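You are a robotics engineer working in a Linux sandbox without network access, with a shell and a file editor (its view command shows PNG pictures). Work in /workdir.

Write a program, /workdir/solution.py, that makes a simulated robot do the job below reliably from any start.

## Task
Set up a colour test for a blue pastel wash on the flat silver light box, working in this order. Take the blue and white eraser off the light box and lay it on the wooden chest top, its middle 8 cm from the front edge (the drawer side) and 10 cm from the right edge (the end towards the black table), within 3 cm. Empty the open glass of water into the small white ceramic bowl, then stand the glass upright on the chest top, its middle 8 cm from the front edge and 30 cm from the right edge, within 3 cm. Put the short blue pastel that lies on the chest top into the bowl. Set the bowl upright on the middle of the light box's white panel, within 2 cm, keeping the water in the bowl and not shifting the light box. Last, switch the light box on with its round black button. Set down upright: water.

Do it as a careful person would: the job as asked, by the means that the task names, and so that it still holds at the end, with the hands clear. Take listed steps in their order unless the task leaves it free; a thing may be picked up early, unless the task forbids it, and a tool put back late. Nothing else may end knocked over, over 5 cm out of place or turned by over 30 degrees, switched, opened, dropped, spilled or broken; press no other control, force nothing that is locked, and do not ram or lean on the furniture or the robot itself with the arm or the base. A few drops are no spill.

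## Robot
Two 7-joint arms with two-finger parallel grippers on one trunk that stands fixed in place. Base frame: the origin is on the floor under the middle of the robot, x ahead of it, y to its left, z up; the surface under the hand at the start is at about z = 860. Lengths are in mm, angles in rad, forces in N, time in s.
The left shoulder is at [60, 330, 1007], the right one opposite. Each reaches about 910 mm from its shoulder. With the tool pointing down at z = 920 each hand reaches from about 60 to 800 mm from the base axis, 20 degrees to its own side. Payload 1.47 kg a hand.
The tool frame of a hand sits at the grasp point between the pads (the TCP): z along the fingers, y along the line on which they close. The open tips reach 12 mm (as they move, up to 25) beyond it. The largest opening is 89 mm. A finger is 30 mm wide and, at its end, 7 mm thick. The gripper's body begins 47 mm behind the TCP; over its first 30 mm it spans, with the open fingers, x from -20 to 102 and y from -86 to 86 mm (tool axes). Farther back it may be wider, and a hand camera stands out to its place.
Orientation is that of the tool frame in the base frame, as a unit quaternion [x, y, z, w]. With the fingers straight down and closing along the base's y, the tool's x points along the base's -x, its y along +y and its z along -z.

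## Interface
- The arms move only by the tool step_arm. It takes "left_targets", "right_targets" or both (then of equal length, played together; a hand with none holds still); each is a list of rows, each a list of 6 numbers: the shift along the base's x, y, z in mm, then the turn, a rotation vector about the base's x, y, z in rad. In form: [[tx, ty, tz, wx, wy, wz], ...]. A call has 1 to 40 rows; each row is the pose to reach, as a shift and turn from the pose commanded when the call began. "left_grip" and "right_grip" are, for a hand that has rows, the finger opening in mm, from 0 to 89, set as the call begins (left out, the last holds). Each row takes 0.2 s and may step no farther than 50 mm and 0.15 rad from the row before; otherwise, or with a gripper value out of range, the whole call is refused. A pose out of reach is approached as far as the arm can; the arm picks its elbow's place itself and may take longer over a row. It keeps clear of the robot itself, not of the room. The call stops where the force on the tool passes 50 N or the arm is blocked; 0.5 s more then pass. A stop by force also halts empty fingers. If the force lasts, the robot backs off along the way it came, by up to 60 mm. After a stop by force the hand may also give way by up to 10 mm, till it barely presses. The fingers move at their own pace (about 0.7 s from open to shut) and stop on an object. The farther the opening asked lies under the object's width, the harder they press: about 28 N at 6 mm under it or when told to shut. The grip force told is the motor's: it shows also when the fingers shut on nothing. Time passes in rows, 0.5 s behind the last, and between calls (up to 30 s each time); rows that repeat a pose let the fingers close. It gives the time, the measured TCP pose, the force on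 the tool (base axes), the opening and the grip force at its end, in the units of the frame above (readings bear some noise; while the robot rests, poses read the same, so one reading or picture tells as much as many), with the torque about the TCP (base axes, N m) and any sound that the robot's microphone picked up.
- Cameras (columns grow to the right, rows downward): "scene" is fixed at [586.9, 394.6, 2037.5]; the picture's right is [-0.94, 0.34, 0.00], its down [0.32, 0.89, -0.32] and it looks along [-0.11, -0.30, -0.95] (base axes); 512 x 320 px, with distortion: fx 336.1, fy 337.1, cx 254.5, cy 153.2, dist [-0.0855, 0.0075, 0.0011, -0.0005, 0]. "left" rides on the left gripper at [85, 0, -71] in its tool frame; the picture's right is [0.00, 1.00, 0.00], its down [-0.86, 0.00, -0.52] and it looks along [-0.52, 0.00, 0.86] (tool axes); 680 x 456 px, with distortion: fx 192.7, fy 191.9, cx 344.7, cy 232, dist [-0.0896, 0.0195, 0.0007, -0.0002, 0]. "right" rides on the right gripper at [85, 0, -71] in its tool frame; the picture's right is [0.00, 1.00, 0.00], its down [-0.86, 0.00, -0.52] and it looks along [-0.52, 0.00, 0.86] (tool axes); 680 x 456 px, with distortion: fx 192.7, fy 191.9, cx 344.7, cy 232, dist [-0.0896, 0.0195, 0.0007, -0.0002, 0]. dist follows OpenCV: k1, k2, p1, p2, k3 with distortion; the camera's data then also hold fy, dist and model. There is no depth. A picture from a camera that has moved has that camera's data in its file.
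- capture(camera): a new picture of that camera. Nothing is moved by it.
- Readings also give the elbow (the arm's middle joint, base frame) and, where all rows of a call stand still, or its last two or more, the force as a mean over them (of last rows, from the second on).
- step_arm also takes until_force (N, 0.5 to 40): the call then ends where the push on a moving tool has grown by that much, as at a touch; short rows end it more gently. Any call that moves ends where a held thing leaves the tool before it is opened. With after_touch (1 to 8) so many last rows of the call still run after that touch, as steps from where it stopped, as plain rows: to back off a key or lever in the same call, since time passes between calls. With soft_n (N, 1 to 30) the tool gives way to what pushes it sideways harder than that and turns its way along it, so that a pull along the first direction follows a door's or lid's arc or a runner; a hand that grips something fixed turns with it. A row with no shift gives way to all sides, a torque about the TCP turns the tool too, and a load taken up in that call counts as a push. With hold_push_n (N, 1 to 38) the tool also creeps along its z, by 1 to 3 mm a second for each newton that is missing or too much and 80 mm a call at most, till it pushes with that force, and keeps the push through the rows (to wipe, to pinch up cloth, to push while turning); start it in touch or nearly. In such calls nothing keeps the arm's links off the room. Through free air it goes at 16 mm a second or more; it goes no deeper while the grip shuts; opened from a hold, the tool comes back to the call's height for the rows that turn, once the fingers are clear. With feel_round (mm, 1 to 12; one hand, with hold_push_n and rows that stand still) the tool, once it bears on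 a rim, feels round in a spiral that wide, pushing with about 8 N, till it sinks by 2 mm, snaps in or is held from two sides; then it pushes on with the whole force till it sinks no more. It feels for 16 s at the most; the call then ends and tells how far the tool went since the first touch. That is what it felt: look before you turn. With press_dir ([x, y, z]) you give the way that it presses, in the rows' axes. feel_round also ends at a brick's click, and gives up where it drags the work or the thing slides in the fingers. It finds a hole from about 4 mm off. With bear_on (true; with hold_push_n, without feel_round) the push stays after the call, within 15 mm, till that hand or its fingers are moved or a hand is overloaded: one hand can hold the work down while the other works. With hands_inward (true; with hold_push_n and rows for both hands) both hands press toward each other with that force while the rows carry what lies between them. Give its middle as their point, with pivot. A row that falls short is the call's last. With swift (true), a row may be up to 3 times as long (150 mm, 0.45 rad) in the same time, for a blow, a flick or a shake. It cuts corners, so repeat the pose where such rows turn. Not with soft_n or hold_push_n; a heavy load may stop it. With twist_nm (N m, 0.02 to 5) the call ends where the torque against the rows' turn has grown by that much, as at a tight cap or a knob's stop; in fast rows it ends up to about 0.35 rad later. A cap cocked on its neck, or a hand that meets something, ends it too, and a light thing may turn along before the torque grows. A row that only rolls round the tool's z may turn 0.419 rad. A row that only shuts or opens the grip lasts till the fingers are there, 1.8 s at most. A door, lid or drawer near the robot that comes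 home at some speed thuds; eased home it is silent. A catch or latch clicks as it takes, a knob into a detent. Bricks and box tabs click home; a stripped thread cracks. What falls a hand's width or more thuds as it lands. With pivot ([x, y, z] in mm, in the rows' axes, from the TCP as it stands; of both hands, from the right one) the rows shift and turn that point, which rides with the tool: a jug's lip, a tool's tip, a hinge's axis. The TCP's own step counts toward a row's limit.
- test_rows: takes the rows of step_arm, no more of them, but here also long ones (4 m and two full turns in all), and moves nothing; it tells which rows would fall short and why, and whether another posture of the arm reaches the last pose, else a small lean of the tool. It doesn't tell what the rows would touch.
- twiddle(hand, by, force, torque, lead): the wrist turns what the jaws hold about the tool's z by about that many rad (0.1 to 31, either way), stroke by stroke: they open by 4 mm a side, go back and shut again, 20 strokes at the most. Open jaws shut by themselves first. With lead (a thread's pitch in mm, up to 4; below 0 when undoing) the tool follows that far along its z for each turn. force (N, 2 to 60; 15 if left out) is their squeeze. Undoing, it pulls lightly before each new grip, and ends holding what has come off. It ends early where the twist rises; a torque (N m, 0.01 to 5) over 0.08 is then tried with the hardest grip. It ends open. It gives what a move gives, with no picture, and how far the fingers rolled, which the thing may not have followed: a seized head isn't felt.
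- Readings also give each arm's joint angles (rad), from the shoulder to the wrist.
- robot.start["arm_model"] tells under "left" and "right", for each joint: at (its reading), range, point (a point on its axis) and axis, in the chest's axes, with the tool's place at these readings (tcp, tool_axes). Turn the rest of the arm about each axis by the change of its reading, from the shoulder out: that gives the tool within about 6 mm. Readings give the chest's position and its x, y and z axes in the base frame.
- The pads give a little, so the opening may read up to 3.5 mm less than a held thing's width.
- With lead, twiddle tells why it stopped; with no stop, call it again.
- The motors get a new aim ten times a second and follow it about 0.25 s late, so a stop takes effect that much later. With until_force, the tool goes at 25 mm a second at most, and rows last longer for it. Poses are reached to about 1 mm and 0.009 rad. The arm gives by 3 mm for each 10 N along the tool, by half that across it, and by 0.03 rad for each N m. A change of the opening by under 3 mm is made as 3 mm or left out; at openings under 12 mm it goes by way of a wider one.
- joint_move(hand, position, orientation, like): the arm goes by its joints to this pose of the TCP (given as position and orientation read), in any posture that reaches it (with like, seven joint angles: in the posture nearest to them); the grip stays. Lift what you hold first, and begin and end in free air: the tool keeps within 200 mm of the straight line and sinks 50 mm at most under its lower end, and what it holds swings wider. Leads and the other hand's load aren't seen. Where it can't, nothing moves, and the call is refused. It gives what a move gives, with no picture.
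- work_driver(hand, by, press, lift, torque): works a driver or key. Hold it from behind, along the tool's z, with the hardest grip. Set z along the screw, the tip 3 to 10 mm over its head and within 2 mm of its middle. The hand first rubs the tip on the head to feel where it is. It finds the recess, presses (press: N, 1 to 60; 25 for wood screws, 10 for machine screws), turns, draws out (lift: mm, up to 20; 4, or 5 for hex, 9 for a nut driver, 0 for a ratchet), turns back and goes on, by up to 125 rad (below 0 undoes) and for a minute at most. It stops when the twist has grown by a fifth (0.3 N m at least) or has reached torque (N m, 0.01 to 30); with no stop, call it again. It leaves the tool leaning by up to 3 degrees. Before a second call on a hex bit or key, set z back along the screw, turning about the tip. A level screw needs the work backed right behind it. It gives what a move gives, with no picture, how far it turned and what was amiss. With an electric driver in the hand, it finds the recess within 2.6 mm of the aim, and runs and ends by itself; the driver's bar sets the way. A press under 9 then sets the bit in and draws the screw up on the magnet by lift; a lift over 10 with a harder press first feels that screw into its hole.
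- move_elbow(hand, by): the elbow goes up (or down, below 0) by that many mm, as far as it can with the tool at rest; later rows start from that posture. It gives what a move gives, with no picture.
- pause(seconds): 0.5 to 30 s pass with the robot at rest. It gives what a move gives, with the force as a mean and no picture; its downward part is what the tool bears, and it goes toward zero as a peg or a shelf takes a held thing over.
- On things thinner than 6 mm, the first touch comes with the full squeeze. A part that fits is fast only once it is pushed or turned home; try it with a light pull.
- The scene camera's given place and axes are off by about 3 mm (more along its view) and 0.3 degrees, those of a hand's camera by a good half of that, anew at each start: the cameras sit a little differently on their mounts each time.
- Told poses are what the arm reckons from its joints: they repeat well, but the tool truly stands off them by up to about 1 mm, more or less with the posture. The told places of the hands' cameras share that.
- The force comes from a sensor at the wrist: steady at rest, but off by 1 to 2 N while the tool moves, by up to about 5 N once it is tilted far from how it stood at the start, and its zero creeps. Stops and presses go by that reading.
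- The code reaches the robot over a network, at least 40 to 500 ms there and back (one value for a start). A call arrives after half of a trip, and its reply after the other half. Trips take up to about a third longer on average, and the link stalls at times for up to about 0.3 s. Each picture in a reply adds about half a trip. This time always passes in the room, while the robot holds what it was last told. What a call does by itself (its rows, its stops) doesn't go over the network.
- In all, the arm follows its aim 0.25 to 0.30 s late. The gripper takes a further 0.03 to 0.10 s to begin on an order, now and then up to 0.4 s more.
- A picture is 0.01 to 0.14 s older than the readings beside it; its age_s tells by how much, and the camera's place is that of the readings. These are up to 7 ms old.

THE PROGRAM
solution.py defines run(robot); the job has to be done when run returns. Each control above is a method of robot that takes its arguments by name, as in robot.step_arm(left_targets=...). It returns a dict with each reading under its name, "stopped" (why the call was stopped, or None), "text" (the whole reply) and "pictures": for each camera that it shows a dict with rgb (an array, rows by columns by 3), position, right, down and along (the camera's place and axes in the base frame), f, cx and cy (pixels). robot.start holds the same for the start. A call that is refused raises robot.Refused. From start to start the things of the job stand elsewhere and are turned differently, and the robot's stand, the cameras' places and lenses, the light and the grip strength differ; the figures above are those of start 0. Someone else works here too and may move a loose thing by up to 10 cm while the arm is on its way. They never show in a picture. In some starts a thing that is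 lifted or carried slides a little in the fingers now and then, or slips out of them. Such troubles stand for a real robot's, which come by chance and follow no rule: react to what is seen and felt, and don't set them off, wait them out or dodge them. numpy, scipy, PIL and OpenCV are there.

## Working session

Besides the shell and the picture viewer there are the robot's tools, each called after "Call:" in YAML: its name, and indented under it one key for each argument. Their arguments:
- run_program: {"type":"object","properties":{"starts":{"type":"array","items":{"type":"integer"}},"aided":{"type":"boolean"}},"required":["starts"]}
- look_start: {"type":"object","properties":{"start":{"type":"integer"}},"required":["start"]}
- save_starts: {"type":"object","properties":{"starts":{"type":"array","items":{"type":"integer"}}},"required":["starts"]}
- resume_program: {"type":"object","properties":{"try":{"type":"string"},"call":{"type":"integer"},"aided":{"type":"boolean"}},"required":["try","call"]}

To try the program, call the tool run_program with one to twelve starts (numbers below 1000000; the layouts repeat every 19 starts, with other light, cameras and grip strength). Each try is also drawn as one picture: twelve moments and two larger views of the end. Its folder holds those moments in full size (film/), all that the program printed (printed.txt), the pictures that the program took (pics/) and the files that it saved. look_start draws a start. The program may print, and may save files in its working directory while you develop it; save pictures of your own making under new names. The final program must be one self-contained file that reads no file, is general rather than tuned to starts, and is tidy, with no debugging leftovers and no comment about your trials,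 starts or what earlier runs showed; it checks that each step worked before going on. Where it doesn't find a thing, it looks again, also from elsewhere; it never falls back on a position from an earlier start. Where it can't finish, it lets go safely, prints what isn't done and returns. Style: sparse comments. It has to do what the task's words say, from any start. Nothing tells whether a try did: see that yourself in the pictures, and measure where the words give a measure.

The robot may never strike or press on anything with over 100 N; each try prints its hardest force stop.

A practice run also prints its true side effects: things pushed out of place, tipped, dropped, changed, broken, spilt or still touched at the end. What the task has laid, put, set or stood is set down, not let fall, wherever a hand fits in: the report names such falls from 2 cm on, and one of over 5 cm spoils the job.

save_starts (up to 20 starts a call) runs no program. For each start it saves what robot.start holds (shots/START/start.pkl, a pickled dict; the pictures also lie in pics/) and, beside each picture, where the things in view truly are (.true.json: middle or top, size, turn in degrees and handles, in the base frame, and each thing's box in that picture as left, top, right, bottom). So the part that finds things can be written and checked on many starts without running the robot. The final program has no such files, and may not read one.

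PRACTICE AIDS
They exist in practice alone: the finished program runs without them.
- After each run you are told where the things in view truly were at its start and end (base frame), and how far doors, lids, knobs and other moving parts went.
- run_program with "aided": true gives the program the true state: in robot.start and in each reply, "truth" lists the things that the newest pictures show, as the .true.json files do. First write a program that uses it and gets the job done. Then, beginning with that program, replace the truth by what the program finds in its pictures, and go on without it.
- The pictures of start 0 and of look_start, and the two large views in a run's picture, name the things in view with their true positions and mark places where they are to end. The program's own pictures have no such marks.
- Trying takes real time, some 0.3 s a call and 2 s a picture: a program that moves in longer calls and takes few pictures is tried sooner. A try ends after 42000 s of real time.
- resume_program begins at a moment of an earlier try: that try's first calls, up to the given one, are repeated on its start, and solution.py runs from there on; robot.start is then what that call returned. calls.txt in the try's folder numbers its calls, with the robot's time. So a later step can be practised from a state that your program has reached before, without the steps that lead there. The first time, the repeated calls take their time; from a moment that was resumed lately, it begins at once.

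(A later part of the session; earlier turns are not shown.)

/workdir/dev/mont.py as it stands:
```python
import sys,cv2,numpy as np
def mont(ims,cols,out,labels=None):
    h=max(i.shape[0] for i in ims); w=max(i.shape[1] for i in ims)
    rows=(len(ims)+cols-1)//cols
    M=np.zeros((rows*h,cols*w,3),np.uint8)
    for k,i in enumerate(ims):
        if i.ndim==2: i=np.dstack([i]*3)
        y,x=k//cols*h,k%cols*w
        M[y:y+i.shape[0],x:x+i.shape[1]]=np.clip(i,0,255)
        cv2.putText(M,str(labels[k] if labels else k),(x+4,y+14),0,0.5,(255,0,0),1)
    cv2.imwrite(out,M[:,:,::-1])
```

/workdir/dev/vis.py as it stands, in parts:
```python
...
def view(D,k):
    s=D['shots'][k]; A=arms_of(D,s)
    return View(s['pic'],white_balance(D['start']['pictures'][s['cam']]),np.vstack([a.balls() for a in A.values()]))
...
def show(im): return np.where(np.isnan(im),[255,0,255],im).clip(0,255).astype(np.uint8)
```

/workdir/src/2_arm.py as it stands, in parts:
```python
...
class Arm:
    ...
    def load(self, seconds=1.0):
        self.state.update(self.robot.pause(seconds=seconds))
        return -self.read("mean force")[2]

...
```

```bash
cd /workdir && cat src/3_eyes.py
```

```text
# ---------------------------------------------------------------- pictures

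def warmth(rgb):
    return np.log((rgb[..., 0] + 8) / (rgb[..., 2] + 8))


def excess(rgb, channel):
    """How far one colour channel stands above the other two."""
    return np.log((rgb[..., channel] + 15) / (np.delete(rgb, channel, -1).max(-1) + 15))


def median(values):
    values = values[np.isfinite(values)]
    return np.median(values) if len(values) else np.nan


def best(matches, least):
    """The pose of the best of the matches (score, pose), or None if its score is too low."""
    score, pose = max(matches, key=lambda match: match[0], default=(least, None))
    return pose if score > least else None


def blur(image, sigma):
    size = 2 * int(2 * sigma + 0.5) + 1
    return cv2.GaussianBlur(image.astype(np.float32), (size, size), sigma)


def blobs(mask):
    """The cells of each connected part of a mask, largest first."""
    count, labels, stats, _ = cv2.connectedComponentsWithStats(mask.astype(np.uint8))
    order = sorted(range(1, count), key=lambda label: -stats[label, cv2.CC_STAT_AREA])
    return [np.argwhere(labels == label) for label in order[:12]]


def morph(mask, operation, size):
    shape = cv2.getStructuringElement(cv2.MORPH_ELLIPSE, (size, size))
    return cv2.morphologyEx(mask.astype(np.uint8), operation, shape) > 0


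def white_balance(picture):
    """Gains that make the gripper's housing, at the foot of a hand camera's picture, grey."""
    rows, columns, _ = picture["rgb"].shape
    white = np.median(picture["rgb"][-rows // 8:, 3 * columns // 8:5 * columns // 8], axis=(0, 1)) + 1
    return white.mean() / white


class Grid:
    """Square cells on the plane z = 0 of a frame, round its origin."""

    def __init__(self, frame, half, step):
        self.frame, self.step = frame, step
        self.middle = np.ceil(np.broadcast_to(half, 2) / step).astype(int)
        self.points = self.at(np.moveaxis(np.indices(2 * self.middle + 1), 0, -1))

    def at(self, cells):
        return ((cells - self.middle) * self.step) @ self.frame[:3, :2].T + place(self.frame)

    def peak(self, values):
        return self.frame @ shift((np.unravel_index(values.argmax(), values.shape) - self.middle) * self.step, 0)


class View:
    """A hand camera's picture, white-balanced. Where the robot is in the way it is NaN."""

    def __init__(self, picture, gains, balls):
        self.eye = np.array(picture["position"], float)
        self.axes = np.array([picture[name] for name in ("right", "down", "along")], float)
        self.focal, self.centre = np.array([picture["f"], picture["fy"]]), np.array([picture["cx"], picture["cy"]])
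        self.lens = np.array(picture["dist"], float)
        self.rgb = (picture["rgb"] * gains).astype(np.float32)
        rows, columns, _ = self.rgb.shape
        self.rgb[int(0.79 * rows):] = np.nan

        pixels = np.moveaxis(np.indices((rows // 2, columns // 2))[::-1], 0, -1) * 2 + 0.5
        rays = cv2.undistortPoints(((pixels - self.centre) / self.focal).reshape(-1, 1, 2), np.eye(3), self.lens)
        rays = np.c_[rays[:, 0], np.ones(len(rays))] @ self.axes
        rays /= np.linalg.norm(rays, axis=1, keepdims=True)
        offsets = balls[:, :3] - self.eye
        tangent = (offsets ** 2).sum(1) - balls[:, 3] ** 2
        hidden = (rays @ offsets[tangent > 0].T > np.sqrt(tangent[tangent > 0])).any(1)
        self.rgb[cv2.resize(hidden.reshape(pixels.shape[:2]).astype(np.uint8), (columns, rows)) > 0] = np.nan

    def colours(self, points):
        """The picture at a rows x columns x 3 array of points."""
        local = (points - self.eye) @ self.axes.T
        x, y = np.moveaxis(np.clip(local[..., :2] / np.maximum(local[..., 2:], 1e-3), -4, 4), -1, 0)
        k1, k2, p1, p2, k3 = self.lens
        r2 = x * x + y * y
        gain = 1 + r2 * (k1 + r2 * (k2 + r2 * k3))
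        bent = np.dstack([x * gain + 2 * p1 * x * y + p2 * (r2 + 2 * x * x),
                          y * gain + 2 * p2 * x * y + p1 * (r2 + 2 * y * y)])
        pixels = (bent * self.focal + self.centre).astype(np.float32)
        return cv2.remap(self.rgb, pixels, None, cv2.INTER_LINEAR, borderValue=[np.nan] * 3)

    def edges(self, grid):
        """Edge directions as doubled angles, from 0 to 1 long by their contrast."""
        light = blur(np.log(self.colours(grid.points) + 20), 0.8)
        slope = np.gradient(light, axis=0) + 1j * np.gradient(light, axis=1)
        doubled, energy = (slope ** 2).mean(-1), blur((abs(slope) ** 2).mean(-1), 1)
        crest = cv2.dilate(np.nan_to_num(energy), np.ones((3, 3)))
        return (blur(doubled.real, 1) + 1j * blur(doubled.imag, 1)) / (crest + 0.006 ** 2)


def share(views, points, measure):
    """Mean of a measure of colour over the views that show each point; 0 where none does."""
    colours = np.array([view.colours(points) for view in views])
    seen = np.isfinite(colours[..., 0])
    return np.where(seen, measure(colours), 0).sum(0) / np.maximum(seen.sum(0), 1)


def ring_scores(views, grid, radius, height):
    """For each cell, how well a circle above it runs along edges in the views."""
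    half = int(radius / grid.step) + 2
    i, j = np.indices((2 * half + 1,) * 2) - half
    band = np.maximum(1 - abs(np.hypot(i, j) - radius / grid.step), 0)
    band /= band.sum()
    across = band * np.exp(2j * np.arctan2(j, i))

    def summed(image, kernel):
        return cv2.filter2D(image.astype(np.float32), -1, kernel)[half:-half, half:-half]

    wider = Grid(grid.frame @ shift(0, 0, height), (grid.middle + half - 0.5) * grid.step, grid.step)
    edges = np.array([view.edges(wider) for view in views])
    total, seen = np.nansum(edges, axis=0), summed(np.isfinite(edges).sum(0), band)
    return (summed(total.real, across.real) + summed(total.imag, across.imag)) / np.maximum(seen, 0.7 * len(views))


def fit_rings(views, grid, rings, allowed=True):
    """Score and pose of the best match of circles (radius, height) on one axis."""
    scores = blur(np.mean([ring_scores(views, grid, *circle) for circle in rings], axis=0), 2 / grid.step) * allowed
    return scores.max(), grid.peak(scores)


def rectangle(grid, cells):
    """Middle pose and size of the rectangle round the cells, its x axis as near to the base's as can be."""
    points = grid.at(cells)
    frame = turn("z", wrap(4 * np.radians(cv2.minAreaRect(points[:, :2].astype(np.float32))[2])) / 4)
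    local = points @ frame[:3, :3]
    return frame @ shift((local.min(0) + local.max(0)) / 2), np.ptp(local, axis=0)[:2]


def snap(views, middle, size, lines):
    """Shifts a rectangle a little, so that the lines at these distances along its x and its y lie on edges."""
    grid, tries = Grid(middle, size / 2 + 15, 1.0), np.arange(-9, 10)
    edges = sum(np.nan_to_num(view.edges(grid).real) for view in views)
    return middle @ shift([tries[profile[centre + tries[:, None] + distances].sum(1).argmax()]
                           for profile, centre, distances in zip((edges.sum(1), -edges.sum(0)), grid.middle, lines)], 0)


# ---------------------------------------------------------------- finding things

RINGS = {"glass": ((33.5, 99), (37.5, 89), (36, 20)), "bowl": ((58.5, 45),), "jar": ((29, 131),)}
LEAST_SCORE = {"glass": 0.25, "bowl": 0.35, "jar": 0.33}
BLUE_AREA = {"eraser": (470, 1400), "pastel": (130, 470)}
# Edges of the light box's frame and panel, from its middle along its x and its y.
BOX_LINES = ((-158, -120, 138, 158), (-208, -188, 188, 208))


def find_chest(views):
    """Pose of the wooden top's front right corner and the top's depth and width, or None."""
    grid = Grid(shift(550, 0, TOP), (550, 850), 2.5)
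    wood = share(views, grid.points, lambda rgb: (warmth(rgb) > 0.2) & (rgb[..., 0] > 65)) > 0.55
    for cells in blobs(morph(morph(wood, cv2.MORPH_OPEN, 3), cv2.MORPH_CLOSE, 13))[:1]:
        middle, size = rectangle(grid, cells)
        if (size > BOX_SIZE).all():
            half = np.round(size / 2).astype(int)
            near, far = (snap(views, middle, size, corner[:, None]) @ shift(corner, 0) for corner in (-half, half))
            return near, place(np.linalg.inv(near) @ far)[:2]
    return None


def find_box(views, room):
    """Poses of the light box's top, x pointing away from the button's side, and of its button, or None."""
    grid = Grid(raised(room.middle, BOX_HEIGHT), room.chest_size / 2 - 5, 2.0)
    grey = morph(share(views, grid.points, lambda rgb: warmth(rgb) < 0.16) > 0.5, cv2.MORPH_OPEN, 13)
    inset = 70.0
    core = blobs(distance_transform_edt(binary_fill_holes(grey)) * grid.step > inset)
    if not core:
        return None
    box, size = rectangle(grid, core[0])
    if not np.allclose(np.sort(size) + 2 * inset, BOX_SIZE, atol=20):
        return None
    box = box @ turn("z", np.pi / 2 * (size[0] > size[1]))

    top = Grid(raised(box, 2), BOX_SIZE / 2 - 5, 1.0)
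    light = share(views, top.points, lambda rgb: np.log(rgb.max(-1) + 20))
    border = (abs(apply(np.linalg.inv(box), top.points)[..., :2]) > BOX_SIZE / 2 - 35).any(-1)
    dark = (blur(light, 9) - blur(light, 3.5)) * (border & morph(light > 0, cv2.MORPH_ERODE, 25))
    if dark.max() < 0.2:
        return None
    button = top.peak(dark)
    box = box @ turn("z", np.pi * ((place(button) - place(box)) @ box[:3, 0] > 0))
    return snap(views, box, BOX_SIZE, BOX_LINES), button


def find_bystanders(views, room):
    """The closed jar and the green sprayer, as posts."""
    grid = Grid(room.middle, room.chest_size / 2, 2.0)
    posts = []
    jar = best([fit_rings(views, grid, RINGS["jar"])], LEAST_SCORE["jar"])
    if jar is not None:
        posts.append(Post(*place(jar)[:2], 38, TOP + 132))
    green = blur(np.mean([share(views, grid.points + height * UP, lambda rgb: excess(rgb, 1) > 0.2)
                          for height in (15, 60, 110)], axis=0), 8)
    if green.max() > 0.5:
        posts.append(Post(*place(grid.peak(green))[:2], 54, TOP + 226))
    return posts


def find_round(views, room, name, near, reach):
    """Pose of the glass's or the bowl's foot within reach of a pose, or None."""
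    matches = []
    for level in (TOP, TOP + BOX_HEIGHT):
        grid = Grid(raised(near, level - near[2, 3]), reach, 1.0 if len(views) == 1 else 1.5)
        allowed = room.floor(grid.points) == level
        for post in room.posts(ignore=[name, "glass", *SIZE]):
            allowed &= np.linalg.norm(grid.points[..., :2] - (post.x, post.y), axis=-1) > post.radius + 20
        if name == "bowl":
            allowed &= blur(share(views, grid.points + BOWL_HEIGHT * UP, warmth), 15 / grid.step) < 0.27
        if allowed.any():
            matches.append(fit_rings(views, grid, RINGS[name], allowed))
    pose = best(matches, LEAST_SCORE[name])
    if pose is not None and name == "bowl":
        # Seen at a slant, a small error in the camera's height shifts the rim; its known size sets that right.
        matches = [fit_rings(views, Grid(raised(pose, by), 14, 1.0), RINGS[name]) for by in (-4, -2, 0, 2, 4)]
        pose[:2, 3] = best(matches, -1)[:2, 3]
    return pose


def find_blue(views, room, name, near, reach):
    """Pose of the eraser's or the pastel's foot, x along it, within reach of a pose, or None."""
    height = SIZE[name][2]
    points = Grid(near, reach, 1.0).points
    floor = room.floor(points)
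    points[..., 2] = floor + height / 2
    blue = (share(views, points, lambda rgb: excess(rgb, 2) > 0.22) >= 0.5) & (floor > 0)
    matches = []
    for cells in blobs(morph(morph(blue, cv2.MORPH_CLOSE, 5), cv2.MORPH_OPEN, 3)):
        patch = points[tuple(cells.T)]
        moments = cv2.moments(cv2.convexHull(patch[:, :2].astype(np.float32)))
        area = max(moments["m00"], 1)
        middle = np.array([moments["m10"] / area, moments["m01"] / area, np.median(patch[:, 2]) - height / 2])
        slant = (middle - views[0].eye)[:2] / (views[0].eye[2] - middle[2]) * (len(views) == 1)
        least, most = BLUE_AREA[name]
        if least < area / (1 + 0.35 * np.linalg.norm(slant)) < most:
            spread = np.array([[moments["mu20"], moments["mu11"]], [moments["mu11"], moments["mu02"]]]) / area
            x, y = np.linalg.eigh(spread - np.outer(slant, slant) * height ** 2 / 14)[1][:, 1]
            matches.append(shift(middle) @ turn("z", yaw_of(near) + wrap(2 * (np.arctan2(y, x) - yaw_of(near))) / 2))
    if name == "pastel" and "eraser" in room.things:
        matches = [match for match in matches if apart(match, room.things["eraser"] @ shift(-12, 0, 0)) > 19]
    pose = min(matches, key=lambda match: apart(match, near), default=None)
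    if name == "eraser" and pose is not None:
        ways = [pose @ turn("z", angle) @ shift(12, 0, 0) for angle in (0, np.pi)]
        return max(ways, key=lambda way: white_end(views, way @ shift(19, 0, height)))
    return pose


def white_end(views, pose):
    """How well the three edges of the eraser's bare end show round a pose."""
    grid = Grid(pose, 20, 1.0)
    edges = np.nansum([view.edges(grid).real for view in views], axis=0)
    sides, ends = -edges[13:28].mean(0), edges[:, 13:28].mean(1)
    return sides[6:13].max() + sides[28:35].max() + min(ends[5:14].max(), ends[27:36].max())


def find_held_glass(view, pose):
    """Where the glass is that the fingers should hold at a pose, its y along the pinch, or None."""
    matches = []
    for drop in range(-8, 42, 2):
        grid = Grid(raised(pose, -drop), (10, 4), 1.0)
        # From above the glass shows many circles; the rim is the one with none outside it.
        inner, rim, *outer = (ring_scores([view], grid, radius, 99) for radius in (31, 35, 41, 45, 49))
        scores = 0.3 * inner + 0.7 * (rim - np.maximum(np.max(outer, axis=0), 0.15))
        matches.append((scores.max(), grid.peak(scores)))
    return best(matches, 0.25)


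def water_tint(view, bowl):
    """How much bluer the bowl is low down than high on its wall."""
    wall, bottom = (median(warmth(view.colours(apply(bowl, ring(radius, height, 60))[None])))
                    for radius, height in ((53, 34), (36, 14)))
    return wall - bottom


def glow(view, room):
    """How much brighter the light box's panel is than the wood."""
    panel = view.colours(Grid(room.things["box"], (110, 170), 5.0).points)
    top = view.colours(Grid(room.middle, room.chest_size / 2, 5.0).points)
    return np.log(median(panel) / median(top[warmth(top) > 0.2]))
```

```bash
cd /workdir && cat src/4_plan.py
```

```text
# ---------------------------------------------------------------- grasps and routes

def grasps(name):
    """Ways to take a thing: (width, opening to come with, [(cost, tool pose in the thing's frame)])."""
    if name == "glass":
        return [(2 * GLASS_RADIUS, WIDE_OPEN,
                 [(cost, turn("z", azimuth) @ shift(-1, 0, GLASS_HEIGHT - 21) @ pointing(0, lean))
                  for azimuth in compass(36) for cost, lean in ((0, 0.96), (0.8, 0.8), (2, 0.62))])]
    if name == "bowl":
        wall = shift(2.5 - BOWL_RADIUS, 0, BOWL_HEIGHT)
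        return [(5.0, 26.0, [(0, turn("z", azimuth) @ wall @ pointing(0, BOWL_FLARE, roll) @ shift(0, 0, -2))
                             for azimuth in compass(24) for roll in (np.pi / 2, -np.pi / 2)])]
    length, breadth, _ = SIZE[name]
    ways = []
    for extra, width, azimuth, leans, cants in ((0, breadth, 0, (0, 0.2, -0.2, 0.4, -0.4, 0.6, -0.6), (0, 0.1, -0.1)),
                                                (1.5, length, np.pi / 2, (0, 0.2, -0.2, 0.35, -0.35), (0,))):
        for spare in (20, 13):
            holds = []
            for flip, lean, cant in product((0, np.pi), leans, cants):
                # Leaning fingers take the thing near their lowest corner, which all but touches the ground.
                off = 9 * np.sign(lean)
                lift = 1 + (15 - abs(off)) * abs(np.sin(lean)) + (width + spare + 10) / 2 * abs(np.sin(cant))
                holds.append((extra + 3 * lean ** 2 + 15 * abs(cant) + (20 - spare) / 5,
                              shift(0, 0, lift) @ pointing(azimuth + flip, lean) @ turn("x", cant)
                              @ shift(off, 0, -tip_reach(width))))
            ways.append((width, width + spare, holds))
    return ways


def load_balls(name, hold):
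    """The outline of a held thing as balls in the tool frame; the glass gets room to slide down."""
    if name == "glass":
        points, radius = np.vstack([ring(GLASS_RADIUS - 5, z, 12) for z in (-25, 5, 35, 65, 95)]), 5
    elif name == "bowl":
        points, radius = np.vstack([ring(BOWL_RADIUS - 4, 41, 24), ring(46, 18, 12), ring(32, 5, 12)]), 5
    else:
        length, breadth, height = SIZE[name]
        points, radius = [(x * (length - height) / 2, y * (breadth - height) / 2, height / 2)
                          for x in (-1, 0, 1) for y in (-1, 1)], height / 2
    return np.c_[apply(np.linalg.inv(hold), points), np.full(len(points), radius)]


def pouring(bowl, hold, style, tilts):
    """Tool poses that tip the glass over its lip, which moves in over the bowl and sinks as the glass tilts."""
    facing = np.arctan2(hold[1, 2], hold[0, 2])
    poses = []
    for tilt in tilts:
        slope = np.tan(np.clip(tilt, 0.01, 1.57))
        short = max(16, style.short - style.high * slope)
        high = min(style.high, style.low + (BOWL_RADIUS - 10) / slope)
        poses.append(shift(place(bowl)) @ turn("z", style.azimuth + style.lip + style.sweep * tilt / POUR_TILT)
                     @ shift(-short, 0, BOWL_HEIGHT + high) @ turn("y", tilt)
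                     @ shift(-GLASS_RADIUS, 0, -GLASS_HEIGHT) @ turn("z", -facing - style.lip) @ hold)
    return np.array(poses)


def way_to(arm, pose):
    """Poses that lead an empty hand above the things and down to a pose."""
    return [arm.pose, *arm.swing(at_least(arm.pose, TOP + 200), at_least(pose, TOP + 200)), pose]


def routes(room, grip, end, height):
    """Ways (cost, tool poses) to carry a thing level, at a height, to a tool pose; straight ones over the top are cheap."""
    first, last = np.array([grip.pose, end]) @ np.linalg.inv(grip.hold)
    ends = np.array([at_least(first, TOP + height), at_least(last, TOP + height)])
    middle = resample(ends, [0.5])[0]
    far = apart(first, last) > 60
    if far:
        middle[2, 3] = TOP + height
    for aside in (0, 45, -45, 100, -100, 150, -150) if far else (0,):
        via = shift(aside * np.cross(UP, place(last) - place(first)) / max(apart(first, last), 1)) @ middle
        overhang = place(np.linalg.inv(room.things["chest"]) @ np.array([via, last]))[:, :2].min() < 35
        yield abs(aside) / 400 + 2 * overhang, [pose @ grip.hold for pose in (first, ends[0], via, ends[1], last)]


def plan_carry(room, grip, ends):
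    """Plans that bring a held thing to one of the ends (cost, tool poses to finish with, choice), low if it can be."""
    plans = []
    for dear, height in ((0, CARRY_HEIGHT), (1.5, 86), (3, 125), (4, 170)):
        if plans and plans[0].cost < dear + 2.5:
            break
        options = [(dear + cost + extra, through(*route, *poses[1:]), (route, choice))
                   for cost, poses, choice in ends for extra, route in routes(room, grip, poses[0], height)]
        plans = cheapest(plans + room.rank(grip.arm, options, min(grip.width + 16, WIDE_OPEN), grip.joints,
                                           load_balls(grip.name, grip.hold), room.moving_with(grip.name)))
    return plans


def plan_put(room, grip, goal):
    """Plans to set a held thing down at the goal, turned in any way."""
    facing = yaw_of(grip.pose @ np.linalg.inv(grip.hold))
    heights = (BOWL_HEIGHT + 14, 4) if grip.name == "pastel" else (4,)
    return plan_carry(room, grip, [
        (0.1 * abs(by), [shift(place(goal) + height * UP) @ turn("z", facing + by) @ grip.hold for height in heights], None)
        for by in np.linspace(-2.1, 2.1, 15)])


def plan_pour(room, grip):
    """Plans to pour, straight ahead if that can be done, else over a lip to one side or with a sweep."""
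    facing = np.arctan2(grip.pose[1, 2], grip.pose[0, 2])

    def plans(dear, twists, low):
        ends = []
        for by, twist, (cost, *begin) in product(np.linspace(-1.2, 1.2, 9), twists, ((0, 78, 100), (1, 16, 142))):
            style = Pour(facing + by, *twist, *begin, low)
            ends.append((dear + cost, pouring(room.things["bowl"], grip.hold, style, np.linspace(0, POUR_TILT, 12)), style))
        return plan_carry(room, grip, ends)

    return (plans(0, [(0, 0)], 18)
            or plans(1.5, [(0, 0), (0, 0.8), (0, -0.8), (0.6, 0), (-0.6, 0), (0.6, 1.6), (-0.6, -1.6)], 28))


def plan_grasp(room, arms, name, sequel):
    """Plans for those grasps after which the sequel, which plans from a grip on, can be done too."""
    ignore = room.moving_with(name) + ["box"] * int(room.things[name][2, 3] > TOP + BOX_HEIGHT / 2)
    plans = []
    for arm, (width, opening, holds) in product(arms, grasps(name)):
        poses = [room.things[name] @ hold for _, hold in holds]
        options = [(cost, through(*way_to(arm, pose @ shift(0, 0, -STANDOFF)), pose), (hold, width, opening))
                   for pose, (cost, hold) in zip(poses, holds)]
        plans += room.rank(arm, options, opening, ignore=ignore)
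    whole = []
    for count, plan in enumerate(cheapest(plans)[:40]):
        if whole and (count >= 10 or min(done.cost for done in whole) < plan.cost + 0.3):
            break
        after = sequel(Grip(name, plan.arm, plan.path[-1], plan.joints, *plan.choice[:2]))
        if after:
            whole.append(plan._replace(cost=plan.cost + after[0].cost))
    return whole
```

```bash
cd /workdir && cat src/5_job.py; cat dev/hooks.py; cat build.sh
```

```text
# ---------------------------------------------------------------- the job

class Job:
    def __init__(self, robot):
        self.robot = robot
        state = dict(robot.start)
        self.arms = self.right, self.left = Arm(robot, "right", state), Arm(robot, "left", state)
        self.gains = {arm.side: white_balance(robot.start["pictures"][arm.side]) for arm in self.arms}
        self.room = Room()
        self.things = self.room.things
        self.arm, self.held = self.right, None
        self.poured = self.lit = False

    # ---- moving

    def go(self, poses, *pace, **options):
        stop = self.arm.play(poses, *pace, **options)
        if stop and self.held:
            self.arm.load()
        self.check_held()
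        if stop:
            raise Trouble(f"the arm stopped: {stop}")

    def park(self, arm):
        home = shift(arm.shoulder + (230, -40 if arm is self.left else -70, 280)) @ pointing(0, 0.4)
        posture = [float(arm.bearing(home) * arm.axes[0][2]), -0.9, 0, 2.0, 0, 1.7, 0]
        if lengths(np.array([arm.pose, home]), 5, 0.05)[-1] > 1:
            options = []
            for height, inward in product((290, 220, 150, 80), (110, 50, 0)):
                clear = shift(turn("z", arm.bearing(arm.pose))[:3, 0] * -inward) @ at_least(arm.pose, TOP + height)
                options.append(((inward - height) / 500, through(arm.pose, *arm.swing(clear, home)), None))
            plans = self.room.rank(arm, options, arm.opening)
            arm.play(plans[0].path if plans else options[0][1], 45, 0.13)
        if abs(arm.joints - posture).max() > 0.25:
            try:
                arm.state.update(self.robot.joint_move(
                    hand=arm.side, position=place(home).tolist(), like=posture,
                    orientation=Rotation.from_matrix(home[:3, :3]).as_quat().tolist()))
            except self.robot.Refused:
                if np.linalg.norm(place(arm.pose) - place(home)) > 100:
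                    raise

    @staticmethod
    def choose(plans, what):
        for plan in cheapest(plans)[:12]:
            if plan.arm.can_follow(plan.path):
                return plan
        raise Trouble(f"found no clear way to {what}")

    # ---- looking

    def view(self, arm, masked=True):
        balls = [each.balls() for each in self.arms if masked or each is not arm]
        if masked and self.held and self.held.name == "glass":
            axis = apply(self.held_pose(), np.outer((20, 50, 80), UP))
            balls.append(np.c_[axis, np.full(3, GLASS_RADIUS + 4)])
        picture = self.robot.capture(camera=arm.side)["pictures"][arm.side]
        return View(picture, self.gains[arm.side], np.vstack(balls))

    def spot(self, name, views, reach=None):
        """Looks for a thing within reach of its last place, or all over the top; notes its pose if it shows."""
        near, reach = (self.things[name], reach) if reach else (self.room.middle, self.room.chest_size / 2)
        pose = (find_blue if name in SIZE else find_round)(views, self.room, name, near, reach)
        if pose is not None:
            self.room.move(name, pose)
        return pose is not None

    def survey(self, needed):
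        """Finds the things from above, adding viewpoints while one that is needed is missing."""
        for arm in self.arms:
            self.park(arm)
        self.arm = self.right
        views = [self.view(arm) for arm in self.arms]
        for stations in STATIONS:
            chest = find_chest(views)
            corner = chest[0] if chest else shift(self.right.shoulder[:2] + (220, 0), TOP)
            for station in stations:
                self.right.play(self.right.swing(self.right.pose, corner @ shift(station, 290) @ pointing(0, 0.54)),
                                45, 0.13, grip=0)
                views.append(self.view(self.right))
            missing = self.take_stock(views, needed)
            if not missing:
                break
        self.park(self.right)
        if missing:
            raise Trouble(f"could not find the {missing[0]}")

    def take_stock(self, views, needed):
        """Notes all that the views show; returns the names of what is needed but not found."""
        if "chest" not in self.things:
            chest = find_chest(views)
            if not chest:
                return ["chest"]
            self.things["chest"], self.room.chest_size = chest
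        box = find_box(views, self.room)
        if not box:
            return ["light box"]
        self.things["box"], self.things["button"] = box
        self.room.bystanders = max(find_bystanders(views, self.room), self.room.bystanders, key=len)
        missing = []
        for name in ("bowl", "glass", "eraser", "pastel"):
            found = self.spot(name, views) or (name in SIZE and any(self.spot(name, [view]) for view in views[::-1]))
            if not found and name in needed:
                missing.append(name)
        return missing

    def bowl_shift(self):
        """Looks for the bowl again, with the other hand if need be; returns how far it is from its last place."""
        before = self.things["bowl"]
        for arm in sorted(self.arms, key=lambda arm: arm is not self.arm):
            view = self.view(arm)
            if self.spot("bowl", [view], 130):
                return apart(before, self.things["bowl"])
        raise Trouble("lost sight of the bowl")

    # ---- taking, carrying and setting down

    def take(self, name, sequel):
        plan = self.choose(plan_grasp(self.room, self.arms, name, sequel), f"take the {name}")
        self.arm = arm = plan.arm
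        hold, width, opening = plan.choice
        self.go(way_to(arm, plan.path[-1] @ shift(0, 0, -STANDOFF)), grip=opening)
        standoff = arm.pose
        try:
            self.close_in(name, hold)
            if not -4 < arm.grip(max(width - 9, 0)) - width < 7:
                arm.grip(opening)
                raise Trouble(f"the fingers missed the {name}")
        except Trouble:
            arm.play([standoff], 15)
            raise
        self.held = Grip(name, arm, arm.pose, arm.joints, hold, arm.opening)

    def close_in(self, name, hold):
        """Puts the open fingers round a thing, making sure on the way that it is still there."""
        arm = self.arm
        self.confirm(name, 16, refine=True)
        grasp = self.things[name] @ hold
        self.go([grasp @ shift(0, 0, -STANDOFF), grasp @ shift(0, 0, -STANDOFF / 2)], 12)
        self.confirm(name, 11)
        for force in (2.5, 3.5):
            arm.feel(place(grasp) - place(arm.pose), force, 3.5)
            if (place(grasp) - place(arm.pose)) @ grasp[:3, 2] < 3:
                break
        else:
            raise Trouble(f"something is in the way at the {name}")
        if name not in SIZE:
            self.confirm(name, 11)

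    def confirm(self, name, slack, refine=False):
        before = self.things[name]
        if not self.spot(name, [self.view(self.arm)], 60) or apart(before, self.things[name]) > slack:
            raise Trouble(f"the {name} is no longer where it was")
        turned = wrap(yaw_of(self.things[name]) - yaw_of(before))
        if abs(turned) > 0.35:
            raise Trouble(f"the {name} has turned")
        if not refine:
            self.room.move(name, before)

    def grip_now(self):
        return self.held._replace(pose=self.arm.pose, joints=self.arm.joints)

    def held_pose(self):
        return self.arm.pose @ np.linalg.inv(self.held.hold)

    def check_held(self):
        if self.held and (self.arm.opening < self.held.width - 5 or self.arm.read("gripper_force") < 3):
            name, self.held = self.held.name, None
            self.arm.play([raised(self.arm.pose, 40)], 14, grip=self.arm.opening + 25)
            raise Trouble(f"the {name} slipped out of the fingers")

    def check_glass(self):
        """Looks how the upright glass sits in the fingers."""
        hold = self.held.hold
        square = turn("z", np.arctan2(hold[1, 2], hold[0, 2]))
        meant = self.held_pose() @ square
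        found = find_held_glass(self.view(self.arm, masked=False), meant)
        if found is None:
            raise Trouble("the glass sits askew in the fingers")
        drop = meant[2, 3] - found[2, 3]
        if drop > 6:
            self.held = self.held._replace(hold=raised(hold, drop))
        if self.held.hold[2, 3] > GLASS_HEIGHT - 7:
            raise Trouble("the glass slid down in the fingers")

    def carry(self, route):
        """Lifts the held thing and takes it along a route, to stop above the route's end."""
        name = self.held.name
        for poses, step in ((route[1:2], 8), (route[2:-1], 28 if name in SIZE else 17)):
            self.go(poses, step, 0.07)
            if name == "glass":
                self.check_glass()

    def set_down(self, floor):
        """Lowers the held thing till it bears on the floor under it, lets go and backs off."""
        arm, name = self.arm, self.held.name
        height = self.held_pose()[2, 3] - floor
        if height > 24:
            self.go([raised(arm.pose, 20 - height)], 8)
        for force in np.array([0, 1, 2]) + {"glass": 3.5, "bowl": 4.5}.get(name, 2.0):
            touched = arm.feel((floor - 12 - self.held_pose()[2, 3]) * UP, force)
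            self.check_held()
            if touched and self.held_pose()[2, 3] - floor < 9:
                break
        if self.held_pose()[2, 3] - floor > 19:
            raise Trouble(f"something is under the {name}")
        self.release(floor)

    def release(self, floor):
        pose, held, self.held = self.held_pose(), self.held, None
        self.room.move(held.name, shift(place(pose)[:2], floor) @ turn("z", yaw_of(pose)))
        self.arm.grip(held.width + 16)
        self.arm.play([self.arm.pose @ shift(0, 0, -STANDOFF)], 14)

    def put(self, goal):
        plan = self.choose(plan_put(self.room, self.grip_now(), goal), f"set the {self.held.name} down")
        self.carry(plan.choice[0])
        self.set_down(goal[2, 3])

    def let_go(self):
        """Sets what is held down on the nearest free spot."""
        here = self.held_pose()
        outline = load_balls(self.held.name, np.eye(4))
        for offset in np.vstack([ring(0, 0, 1)] + [ring(radius, 0, 8) for radius in (30, 60, 100, 150, 200)]):
            spot = shift(offset) @ here
            floors = self.room.floor(apply(spot, outline[:, :3] * 1.2))
            spot[2, 3] = floors[0]
            if floors.min() == floors.max() > 0:
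                for plan in plan_put(self.room, self.grip_now(), spot)[:1]:
                    if offset.any():
                        self.go(plan.choice[0][1:-1], 10, 0.05)
                    return self.set_down(floors[0])
        raise Trouble(f"found no free spot for the {self.held.name}")

    # ---- the steps

    def goal(self, name):
        if name == "pastel":
            return raised(self.things["bowl"], BOWL_FLOOR)
        return self.things["box"] @ shift(PANEL_MIDDLE) if name == "bowl" else self.room.on_chest(*FROM_EDGES[name])

    def placed(self, name):
        return apart(self.things[name], self.goal(name)) < WITHIN[name]

    def aim(self, name):
        """The goal, or a spot just beside it that leaves the fingers more room at the things still to be taken."""
        goal = self.goal(name)
        if name not in FROM_EDGES:
            return goal
        spots = [shift(offset) @ goal for offset in np.vstack([ring(0, 0, 1), ring(7, 0, 12), ring(13, 0, 12)])]
        return min(spots, key=lambda spot: sum(max(0.0, room - apart(spot, self.things[other])) ** 2
                                               for other, room in ROOM_FOR[name].items() if other in self.things))

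    def move(self, name):
        self.take(name, lambda grip: plan_put(self.room, grip, self.aim(name)))
        self.put(self.aim(name))

    def bring_to_bowl(self, name, sequel):
        """Takes a thing and carries it to the bowl, following the bowl if that has been moved."""
        self.take(name, sequel)
        for _ in range(3):
            route, choice = self.choose(sequel(self.grip_now()), f"bring the {name} to the bowl").choice
            self.carry(route)
            if self.bowl_shift() < 9:
                return choice
        raise Trouble("the bowl does not stay in place")

    def empty_glass(self):
        style = self.bring_to_bowl("glass", lambda grip: plan_pour(self.room, grip))
        arm, bowl = self.arm, self.things["bowl"]

        def tip(start, end, pace):
            self.go(pouring(bowl, self.held.hold, style, np.linspace(start, end, 20)), 12, pace)

        tip(0, READY_TILT, 0.05)
        try:
            if self.bowl_shift() > 12:
                raise Trouble("the bowl has been moved")
            full = arm.load()
            tip(READY_TILT, POUR_TILT, 0.017)
            loads = [arm.load(1.5), arm.load(1.5)]
            while loads[-2] - loads[-1] > 0.03 and len(loads) < 6:
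                loads.append(arm.load(1.5))
            tip(POUR_TILT, READY_TILT, 0.1)
            lighter, tint = full - arm.load(), water_tint(self.view(arm), bowl)
            self.poured = lighter > 0.15 or tint > 0.04
        finally:
            if self.held:
                tip(np.arccos(self.held_pose()[2, 2]), 0, 0.07)
        if not self.poured:
            raise Trouble("no water came out of the glass")
        self.put(self.aim("glass"))

    def sink_pastel(self):
        self.bring_to_bowl("pastel", lambda grip: plan_put(self.room, grip, self.goal("pastel")))
        self.set_down(self.goal("pastel")[2, 3])

    def switch_on(self):
        presses = [self.things["button"] @ pointing(azimuth, 0) @ shift(0, 0, -tip_reach(0)) for azimuth in compass(12)]
        plans = []
        for arm in self.arms:
            options = [(0, through(*way_to(arm, raised(press, STANDOFF)), press), press) for press in presses]
            plans += self.room.rank(arm, options, 0, ignore=["box"])
        plan = self.choose(plans, "reach the button")
        self.arm, above = plan.arm, raised(plan.choice, STANDOFF)
        self.go(way_to(self.arm, above), grip=0)
        dark = glow(self.view(self.arm), self.room)
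        self.lit = dark > 0.62
        for force in (8, 18, 36):
            if not self.lit:
                self.go([raised(plan.choice, 8)], 15)
                self.arm.feel(-(12 + 0.35 * force) * UP, force, 1.0)
                self.go([above], 15)
                self.lit = glow(self.view(self.arm), self.room) > min(dark + 0.3, 0.62)
        if not self.lit:
            raise Trouble("the panel stayed dark")

    def work(self):
        """Looks, does the first step that does not hold yet, and so on; returns the steps left undone."""
        steps = [
            Step("lay the eraser on the chest top", ["eraser"], lambda: self.placed("eraser"), lambda: self.move("eraser")),
            Step("empty the glass into the bowl", ["glass", "bowl"], lambda: self.poured, self.empty_glass),
            Step("stand the glass on the chest top", ["glass"], lambda: self.placed("glass"), lambda: self.move("glass")),
            Step("put the pastel into the bowl", ["pastel", "bowl"], lambda: self.placed("pastel"), self.sink_pastel),
            Step("set the bowl on the panel", ["bowl"], lambda: self.placed("bowl"), lambda: self.move("bowl")),
            Step("switch the light box on", [], lambda: self.lit, self.switch_on)]
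        todo, tries = steps, Counter()
        while not self.lit and tries[todo[0].words] < 6:
            try:
                self.survey({name for step in todo for name in step.needs})
                todo = [step for step in steps if not step.holds()]
                todo[0].act()
            except (Trouble, self.robot.Refused) as trouble:
                print(f"Trying to {todo[0].words}: {trouble}.")
                if not self.recover():
                    break
            tries[todo[0].words] += 1
        return [] if self.lit else todo

    def recover(self):
        """Frees the hand; returns whether it is empty."""
        for _ in range(3):
            try:
                if self.held:
                    self.let_go()
            except (Trouble, self.robot.Refused) as trouble:
                print(f"Letting go: {trouble}.")
        return not self.held


def run(robot):
    job = Job(robot)
    undone = job.work()
    if not job.held:
        with suppress(robot.Refused):
            job.park(job.arm)
    print("Not done: " + "; ".join(step.words for step in undone) + "." if undone else "The colour test is set up.")


# ---- development hooks
import pickle, time, sys, traceback
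_run = run
class Spy:
    def __init__(s, robot):
        s._r=robot; s.start=robot.start; s.Refused=robot.Refused; s.shots=[]; s.state={k:v for k,v in robot.start.items() if k not in('pictures','arm_model')}; s.T={}; s.tm={}; s.log=open('log.txt','w')
        s.note(robot.start)
    def note(s,r):
        for t in r.get('truth') or []:
            o=s.T.get(t['name'])
            if o and 'tilt' in t and (np.linalg.norm(np.subtract(o['centre'],t['centre']))>2.5 or abs(o['tilt']-t['tilt'])>1):
                print('     TRUE',t['name'],t['centre'],'yaw',t['yaw'],'tilt',t['tilt'],file=s.log)
            s.T[t['name']]=t
    def __getattr__(s,name):
        def call(**kw):
            t0=time.time(); stack='/'.join(f.name for f in traceback.extract_stack()[5:-1] if f.name not in('send','play','<lambda>'))
            try: r=getattr(s._r,name)(**kw)
            except s.Refused as e:
                print('REFUSED',name,stack,e,file=s.log); raise
            s.tm[name]=s.tm.get(name,0)+time.time()-t0
            s.n=getattr(s,'__dict__').get('n',0)+1
            if name=='capture':
                s.note(r); p=dict(r['pictures'][kw['camera']]); p['rgb']=cv2.imencode('.png',p['rgb'])[1]
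                s.shots.append(dict(cam=kw['camera'],pic=p,stack=stack,state=dict(s.state),truth=dict(s.T),fresh=[t['name'] for t in r.get('truth') or []],call=s.n))
                print(s.n,'  shot',len(s.shots)-1,kw['camera'],stack,file=s.log)
            elif name=='test_rows':
                if 'short' in r['text']: print(s.n,'  test',r['text'],file=s.log)
            else:
                s.state.update({k:v for k,v in r.items() if k not in('pictures','truth')})
                h=kw.get('hand') or ('left' if 'left_targets' in kw else 'right' if 'right_targets' in kw else s.__dict__.get('h','right')); s.h=h
                extra=[l for l in r['text'].split('\n') if not l.startswith(('t:','left_','right_','chest')) and 'allow a turn' not in l]
                print(s.n,'t',r['t'],stack,h[0],r[h+'_position'],'F',r[h+'_wrist_force'],'M',r[h+'_moment'],'w',r[h+'_gripper_width'],r[h+'_gripper_force'],'q',np.round(r[h+'_joint angles'],1).tolist(),' '.join(extra)[:170],file=s.log); s.note(r)
            s.log.flush()
            return r
        return call
NM={'eraser':'eraser','glass':'water jar','pastel':'cobalt pastel','bowl':'small bowl'}
_spot,_best,_held,_tint,_glow,_load=Job.spot,best,find_held_glass,water_tint,glow,Arm.load
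SC=[]; LOGF=[]
def best(m,l):
    SC.append(round(float(max([x[0] for x in m],default=0)),2)); return _best(m,l)
def spot(s,n,views,reach=None):
    SC.clear(); r=_spot(s,n,views,reach); t=s.robot.T.get(NM[n])
    print('     SPOT',n,len(views),SC[:1],(np.round(place(s.things[n])).tolist(),round(np.degrees(yaw_of(s.things[n])))) if r else 'NONE','err %.1f'%np.linalg.norm(place(s.things[n])[:2]-t['centre'][:2]) if r and t else '',file=s.robot.log); return r
Job.spot=spot
def find_held_glass(v,p):
    r=_held(v,p); print('     HELD',SC[-1],None if r is None else np.round(place(np.linalg.inv(p)@r)),file=LOGF[0]); return r
def water_tint(*a):
    r=_tint(*a); print('     TINT %.3f'%r,file=LOGF[0]); return r
def glow(*a):
    r=_glow(*a); print('     GLOW %.2f'%r,file=LOGF[0]); return r
def load(*a):
    r=_load(*a); print('     LOAD %.2f'%r,file=LOGF[0]); return r
Arm.load=load
def run(robot):
    spy=Spy(robot); LOGF.append(spy.log); t0=time.time(); c0=time.process_time()
    try: _run(spy)
    finally:
        st=dict(robot.start); st['pictures']={c:dict(p,rgb=cv2.imencode('.png',p['rgb'])[1]) for c,p in st['pictures'].items()}
        pickle.dump(dict(start=st,shots=spy.shots),open('shots.pkl','wb'))
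        print('real %.0f s, cpu %.0f s, %d shots'%(time.time()-t0,time.process_time()-c0,len(spy.shots)),{k:round(v) for k,v in spy.tm.items()})
#!/bin/sh
cd /workdir; cat src/[1-5]_*.py $1 > solution.py; python -m pyflakes solution.py 2>/dev/null; python -c "import ast;ast.parse(open('solution.py').read())"; wc -l solution.py
```

```bash
cd /workdir && cat dev/mv0.txt dev/mv1.txt | wc -l; grep -hv " ok " dev/mv0.txt dev/mv1.txt | cut -c1-600; echo; grep -h "LIMIT\|no clear" dev/mv0.txt dev/mv1.txt | cut -c1-400
```

```text
146

7 140 ok 26s n103 take:l3.9/w22,42,0.0 set:l3.9/z86 take:l1.8/w74,89,1.0 brin:l1.7/z46,78 set:l0.2/z46 take:l2.0/w14,34,0.2 MOVED pastel to [130. 280.] take:l8.2/w14,26,0.6 brin:l4.1/z46 take:l1.8/w5,26,0.3 set:l1.8/z46 reac:r0.0 the pastel is no longer where it was. found no clear way to take the pastel.
16 111 ok 12s n99 take:l3.6/w22,42,0.2 set:l3.4/z46 take:l0.4/w74,89,1.0 MOVED glass to [343. 333.] take:r0.4/w74,89,1.0 brin:r0.4/z46,78 set:r0.2/z46 LIMIT park/survey miss 0.162 J[3 6] take:r4.8/w14,34,0.6 brin:r3.1/z46 take:l1.9/w5,26,0.3 set:l1.9/z46 reac:l0.0 the glass is no longer where it was.
```

```bash
cd /workdir && cat runs/009_start11/printed.txt; grep -n "SPOT\|HELD\|TINT\|GLOW\|LOAD" runs/009_start11/log.txt | head -80
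```

```text
Trying to put the pastel into the bowl: the pastel is no longer where it was.
Trying to put the pastel into the bowl: the pastel is no longer where it was.
Trying to put the pastel into the bowl: the pastel is no longer where it was.
Trying to put the pastel into the bowl: the pastel is no longer where it was.
Trying to put the pastel into the bowl: the pastel is no longer where it was.
Trying to put the pastel into the bowl: the pastel is no longer where it was.
Not done: put the pastel into the bowl; set the bowl on the panel; switch the light box on.
real 1162 s, cpu 68 s, 64 shots {'step_arm': 865, 'joint_move': 32, 'capture': 95, 'test_rows': 43, 'pause': 22}
12:     SPOT bowl 5 [0.56] ([499.0, -248.0, 860.0], 0) err 3.3
13:     SPOT glass 5 [0.34] ([605.0, -30.0, 860.0], 0) err 4.4
14:     SPOT eraser 5 [] ([524.0, 298.0, 882.0], -91) err 9.6
15:     SPOT pastel 5 [] ([490.0, -159.0, 860.0], -6) err 2.5
20:     SPOT eraser 1 [] ([520.0, 288.0, 882.0], -90) err 1.9
23:     SPOT eraser 1 [] ([520.0, 289.0, 882.0], -90) err 1.1
46:     SPOT bowl 5 [0.56] ([499.0, -248.0, 860.0], 0) err 3.3
47:     SPOT glass 5 [0.33] ([607.0, -30.0, 860.0], 0) err 5.8
48:     SPOT eraser 5 [] ([401.0, -210.0, 860.0], -56) err 3.5
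49:     SPOT pastel 5 [] ([491.0, -159.0, 860.0], -6) err 2.7
54:     SPOT glass 1 [0.5] ([601.0, -34.0, 860.0], 0) err 5.0
57:     SPOT glass 1 [0.58] ([601.0, -33.0, 860.0], 0) err 4.0
60:     SPOT glass 1 [0.45] ([602.0, -32.0, 860.0], 0) err 3.1
65:     HELD 0.56 [-2.  0.  0.]
69:     HELD 0.47 [-3.  0.  2.]
71:     SPOT bowl 1 [0.6] ([496.0, -254.0, 860.0], 0) err 4.5
75:     SPOT bowl 1 [0.59] ([496.0, -252.0, 860.0], 0) err 3.5
77:     LOAD 2.57
83:     LOAD 1.79
85:     LOAD 1.78
89:     LOAD 2.26
91:     TINT 0.084
96:     HELD 0.44 [-3.  1.  2.]
100:     HELD 0.55 [-4.  0.  2.]
117:     SPOT bowl 5 [0.56] ([499.0, -248.0, 860.0], 0) err 3.3
118:     SPOT glass 5 [0.34] ([410.0, -20.0, 860.0], 0) err 5.6
119:     SPOT eraser 5 [] ([399.0, -210.0, 860.0], -60) err 2.6
120:     SPOT pastel 5 [] ([491.0, -159.0, 860.0], -6) err 2.9
125:     SPOT pastel 1 [] ([487.0, -160.0, 860.0], 0) err 1.4
128:     SPOT pastel 1 [] NONE 
140:     SPOT bowl 5 [0.56] ([499.0, -248.0, 860.0], 0) err 3.3
141:     SPOT glass 5 [0.35] ([409.0, -15.0, 860.0], 0) err 1.8
142:     SPOT eraser 5 [] ([400.0, -210.0, 860.0], -56) err 3.0
143:     SPOT pastel 5 [] ([491.0, -159.0, 860.0], -7) err 2.5
148:     SPOT pastel 1 [] ([487.0, -160.0, 860.0], -2) err 1.7
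151:     SPOT pastel 1 [] NONE 
163:     SPOT bowl 5 [0.55] ([499.0, -248.0, 860.0], 0) err 3.3
164:     SPOT glass 5 [0.34] ([410.0, -18.0, 860.0], 0) err 4.4
165:     SPOT eraser 5 [] ([400.0, -210.0, 860.0], -58) err 2.6
166:     SPOT pastel 5 [] ([491.0, -159.0, 860.0], -7) err 2.6
171:     SPOT pastel 1 [] ([487.0, -160.0, 860.0], -2) err 1.3
174:     SPOT pastel 1 [] NONE 
186:     SPOT bowl 5 [0.56] ([499.0, -248.0, 860.0], 0) err 3.3
187:     SPOT glass 5 [0.34] ([409.0, -16.0, 860.0], 0) err 2.3
188:     SPOT eraser 5 [] ([400.0, -211.0, 860.0], -60) err 3.5
189:     SPOT pastel 5 [] ([491.0, -159.0, 860.0], -6) err 3.0
194:     SPOT pastel 1 [] ([487.0, -160.0, 860.0], -1) err 1.2
197:     SPOT pastel 1 [] NONE 
209:     SPOT bowl 5 [0.55] ([499.0, -250.0, 860.0], 0) err 3.3
210:     SPOT glass 5 [0.34] ([410.0, -18.0, 860.0], 0) err 4.4
211:     SPOT eraser 5 [] ([400.0, -210.0, 860.0], -60) err 2.9
212:     SPOT pastel 5 [] ([491.0, -159.0, 860.0], -7) err 2.8
217:     SPOT pastel 1 [] ([487.0, -160.0, 860.0], -2) err 1.3
220:     SPOT pastel 1 [] NONE 
232:     SPOT bowl 5 [0.56] ([499.0, -248.0, 860.0], 0) err 3.3
233:     SPOT glass 5 [0.34] ([410.0, -18.0, 860.0], 0) err 4.4
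234:     SPOT eraser 5 [] ([400.0, -210.0, 860.0], -58) err 3.1
235:     SPOT pastel 5 [] ([491.0, -159.0, 860.0], -5) err 3.0
240:     SPOT pastel 1 [] ([487.0, -160.0, 860.0], 0) err 1.3
243:     SPOT pastel 1 [] NONE 
```

```bash
cd /workdir && cat dev/data.py dev/vis.py; sed -n 118,135p runs/009_start11/log.txt | cut -c1-260
```

```text
import pickle,cv2,glob,numpy as np
from mont import mont
def load(run,s='*'):
    f=glob.glob(f'/workdir/runs/{int(run):03d}_start{s}/shots.pkl')[0]
    D=pickle.load(open(f,'rb'))
    for p in list(D['start']['pictures'].values())+[s['pic'] for s in D['shots']]: p['rgb']=cv2.imdecode(p['rgb'],1)
    return D
import sys,glob,warnings
sys.path.insert(0,'/workdir/dev')
from data import *
exec(''.join(open('/workdir/src/'+f).read() for f in('1_head.py','2_arm.py','3_eyes.py')))
NM={'eraser':'eraser','glass':'water jar','pastel':'cobalt pastel','bowl':'small bowl'}
RUNS=[(7,1),(7,2),(7,3)]+[(8,k) for k in(4,5,6,7,8,9,11,12,13,15,16,17)]
class Rob:
    def __init__(s,D): s.start=D['start']
def arms_of(D,shot): return {h:Arm(Rob(D),h,shot['state']) for h in('right','left')}
def view(D,k):
    s=D['shots'][k]; A=arms_of(D,s)
    return View(s['pic'],white_balance(D['start']['pictures'][s['cam']]),np.vstack([a.balls() for a in A.values()]))
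def tpose(s,n):
    t=s['truth'][NM[n]]; h={'glass':50,'bowl':23,'eraser':6,'pastel':6.5}[n]
    return shift(*t['centre'][:2],t['centre'][2]-h)@turn('z',np.radians(t['yaw']))
def show(im): return np.where(np.isnan(im),[255,0,255],im).clip(0,255).astype(np.uint8)
     SPOT glass 5 [0.34] ([410.0, -20.0, 860.0], 0) err 5.6
     SPOT eraser 5 [] ([399.0, -210.0, 860.0], -60) err 2.6
     SPOT pastel 5 [] ([491.0, -159.0, 860.0], -6) err 2.9
84 t 221.1 work/survey/park r [290.8, -399.6, 1286.7] F [0.1, 0.3, 0.4] M [-0.04, 0.03, -0.02] w 0.0 22.8 q [-0.3, -0.8, -0.1, 1.9, 0.1, 1.7, -0.3] 
85 t 222.4 work/survey/park r [289.8, -400.3, 1287.2] F [0.2, 0.4, 0.3] M [-0.05, 0.04, -0.03] w 0.0 22.4 q [-0.2, -0.8, -0.1, 1.9, 0.0, 1.7, -0.2] 
87 t 229.7 work/sink_pastel/bring_to_bowl/take/go r [489.9, -168.7, 957.0] F [0.2, -0.1, 0.2] M [0.02, 0.02, 0.0] w 49.3 0.2 q [-0.5, -0.1, 0.8, 2.2, 0.3, 1.0, 1.8] 
88   shot 27 right work/sink_pastel/bring_to_bowl/take/close_in/confirm/view
     SPOT pastel 1 [] ([487.0, -160.0, 860.0], 0) err 1.4
89 t 232.7 work/sink_pastel/bring_to_bowl/take/close_in/go r [487.5, -163.4, 923.5] F [0.2, 0.3, 0.3] M [-0.06, 0.03, 0.0] w 49.3 0.1 q [-0.5, -0.0, 0.8, 2.2, 0.3, 0.9, 1.7] 
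90   shot 28 right work/sink_pastel/bring_to_bowl/take/close_in/confirm/view
     SPOT pastel 1 [] NONE 
91 t 235.3 work/sink_pastel/bring_to_bowl/take r [489.6, -169.0, 956.8] F [0.4, 0.2, -0.6] M [0.0, 0.07, 0.01] w 49.3 0.0 q [-0.5, -0.1, 0.8, 2.2, 0.3, 1.0, 1.8] 
92 t 240.5 work/survey/park r [289.7, -399.9, 1287.2] F [-0.1, -0.1, 0.5] M [0.02, 0.02, 0.0] w 49.3 0.1 q [-0.2, -0.8, -0.1, 1.9, 0.0, 1.7, -0.3] 
93 t 241.6 work/survey/park r [289.8, -399.7, 1287.3] F [0.4, -0.5, 0.0] M [0.08, 0.04, 0.02] w 49.3 0.0 q [-0.2, -0.8, -0.1, 1.9, 0.0, 1.7, -0.2] 
94   shot 29 right work/survey/view
95   shot 30 left work/survey/view
96 t 246.9 work/survey r [387.5, 81.0, 1149.3] F [0.1, -0.2, 0.2] M [0.05, 0.02, 0.02] w 0.0 15.0 q [-0.6, -0.6, 1.3, 1.7, 0.3, 1.2, 0.7] 
97   shot 31 right work/survey/view
```

```bash
cd /workdir/dev && cat mont.py; python -c "
from vis import *
D=load(9,11)
ims=[]
for k in (27,28):
    ims+= [D['shots'][k]['pic']['rgb'], show(view(D,k).rgb)]
im=np.vstack([np.hstack(ims[:2]),np.hstack(ims[2:])])
cv2.imwrite('/tmp/a.png',im[...,::-1])
"
```

```text
import sys,cv2,numpy as np
def mont(ims,cols,out,labels=None):
    h=max(i.shape[0] for i in ims); w=max(i.shape[1] for i in ims)
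    rows=(len(ims)+cols-1)//cols
    M=np.zeros((rows*h,cols*w,3),np.uint8)
    for k,i in enumerate(ims):
        if i.ndim==2: i=np.dstack([i]*3)
        y,x=k//cols*h,k%cols*w
        M[y:y+i.shape[0],x:x+i.shape[1]]=np.clip(i,0,255)
        cv2.putText(M,str(labels[k] if labels else k),(x+4,y+14),0,0.5,(255,0,0),1)
    cv2.imwrite(out,M[:,:,::-1])
```

View /tmp/a.png

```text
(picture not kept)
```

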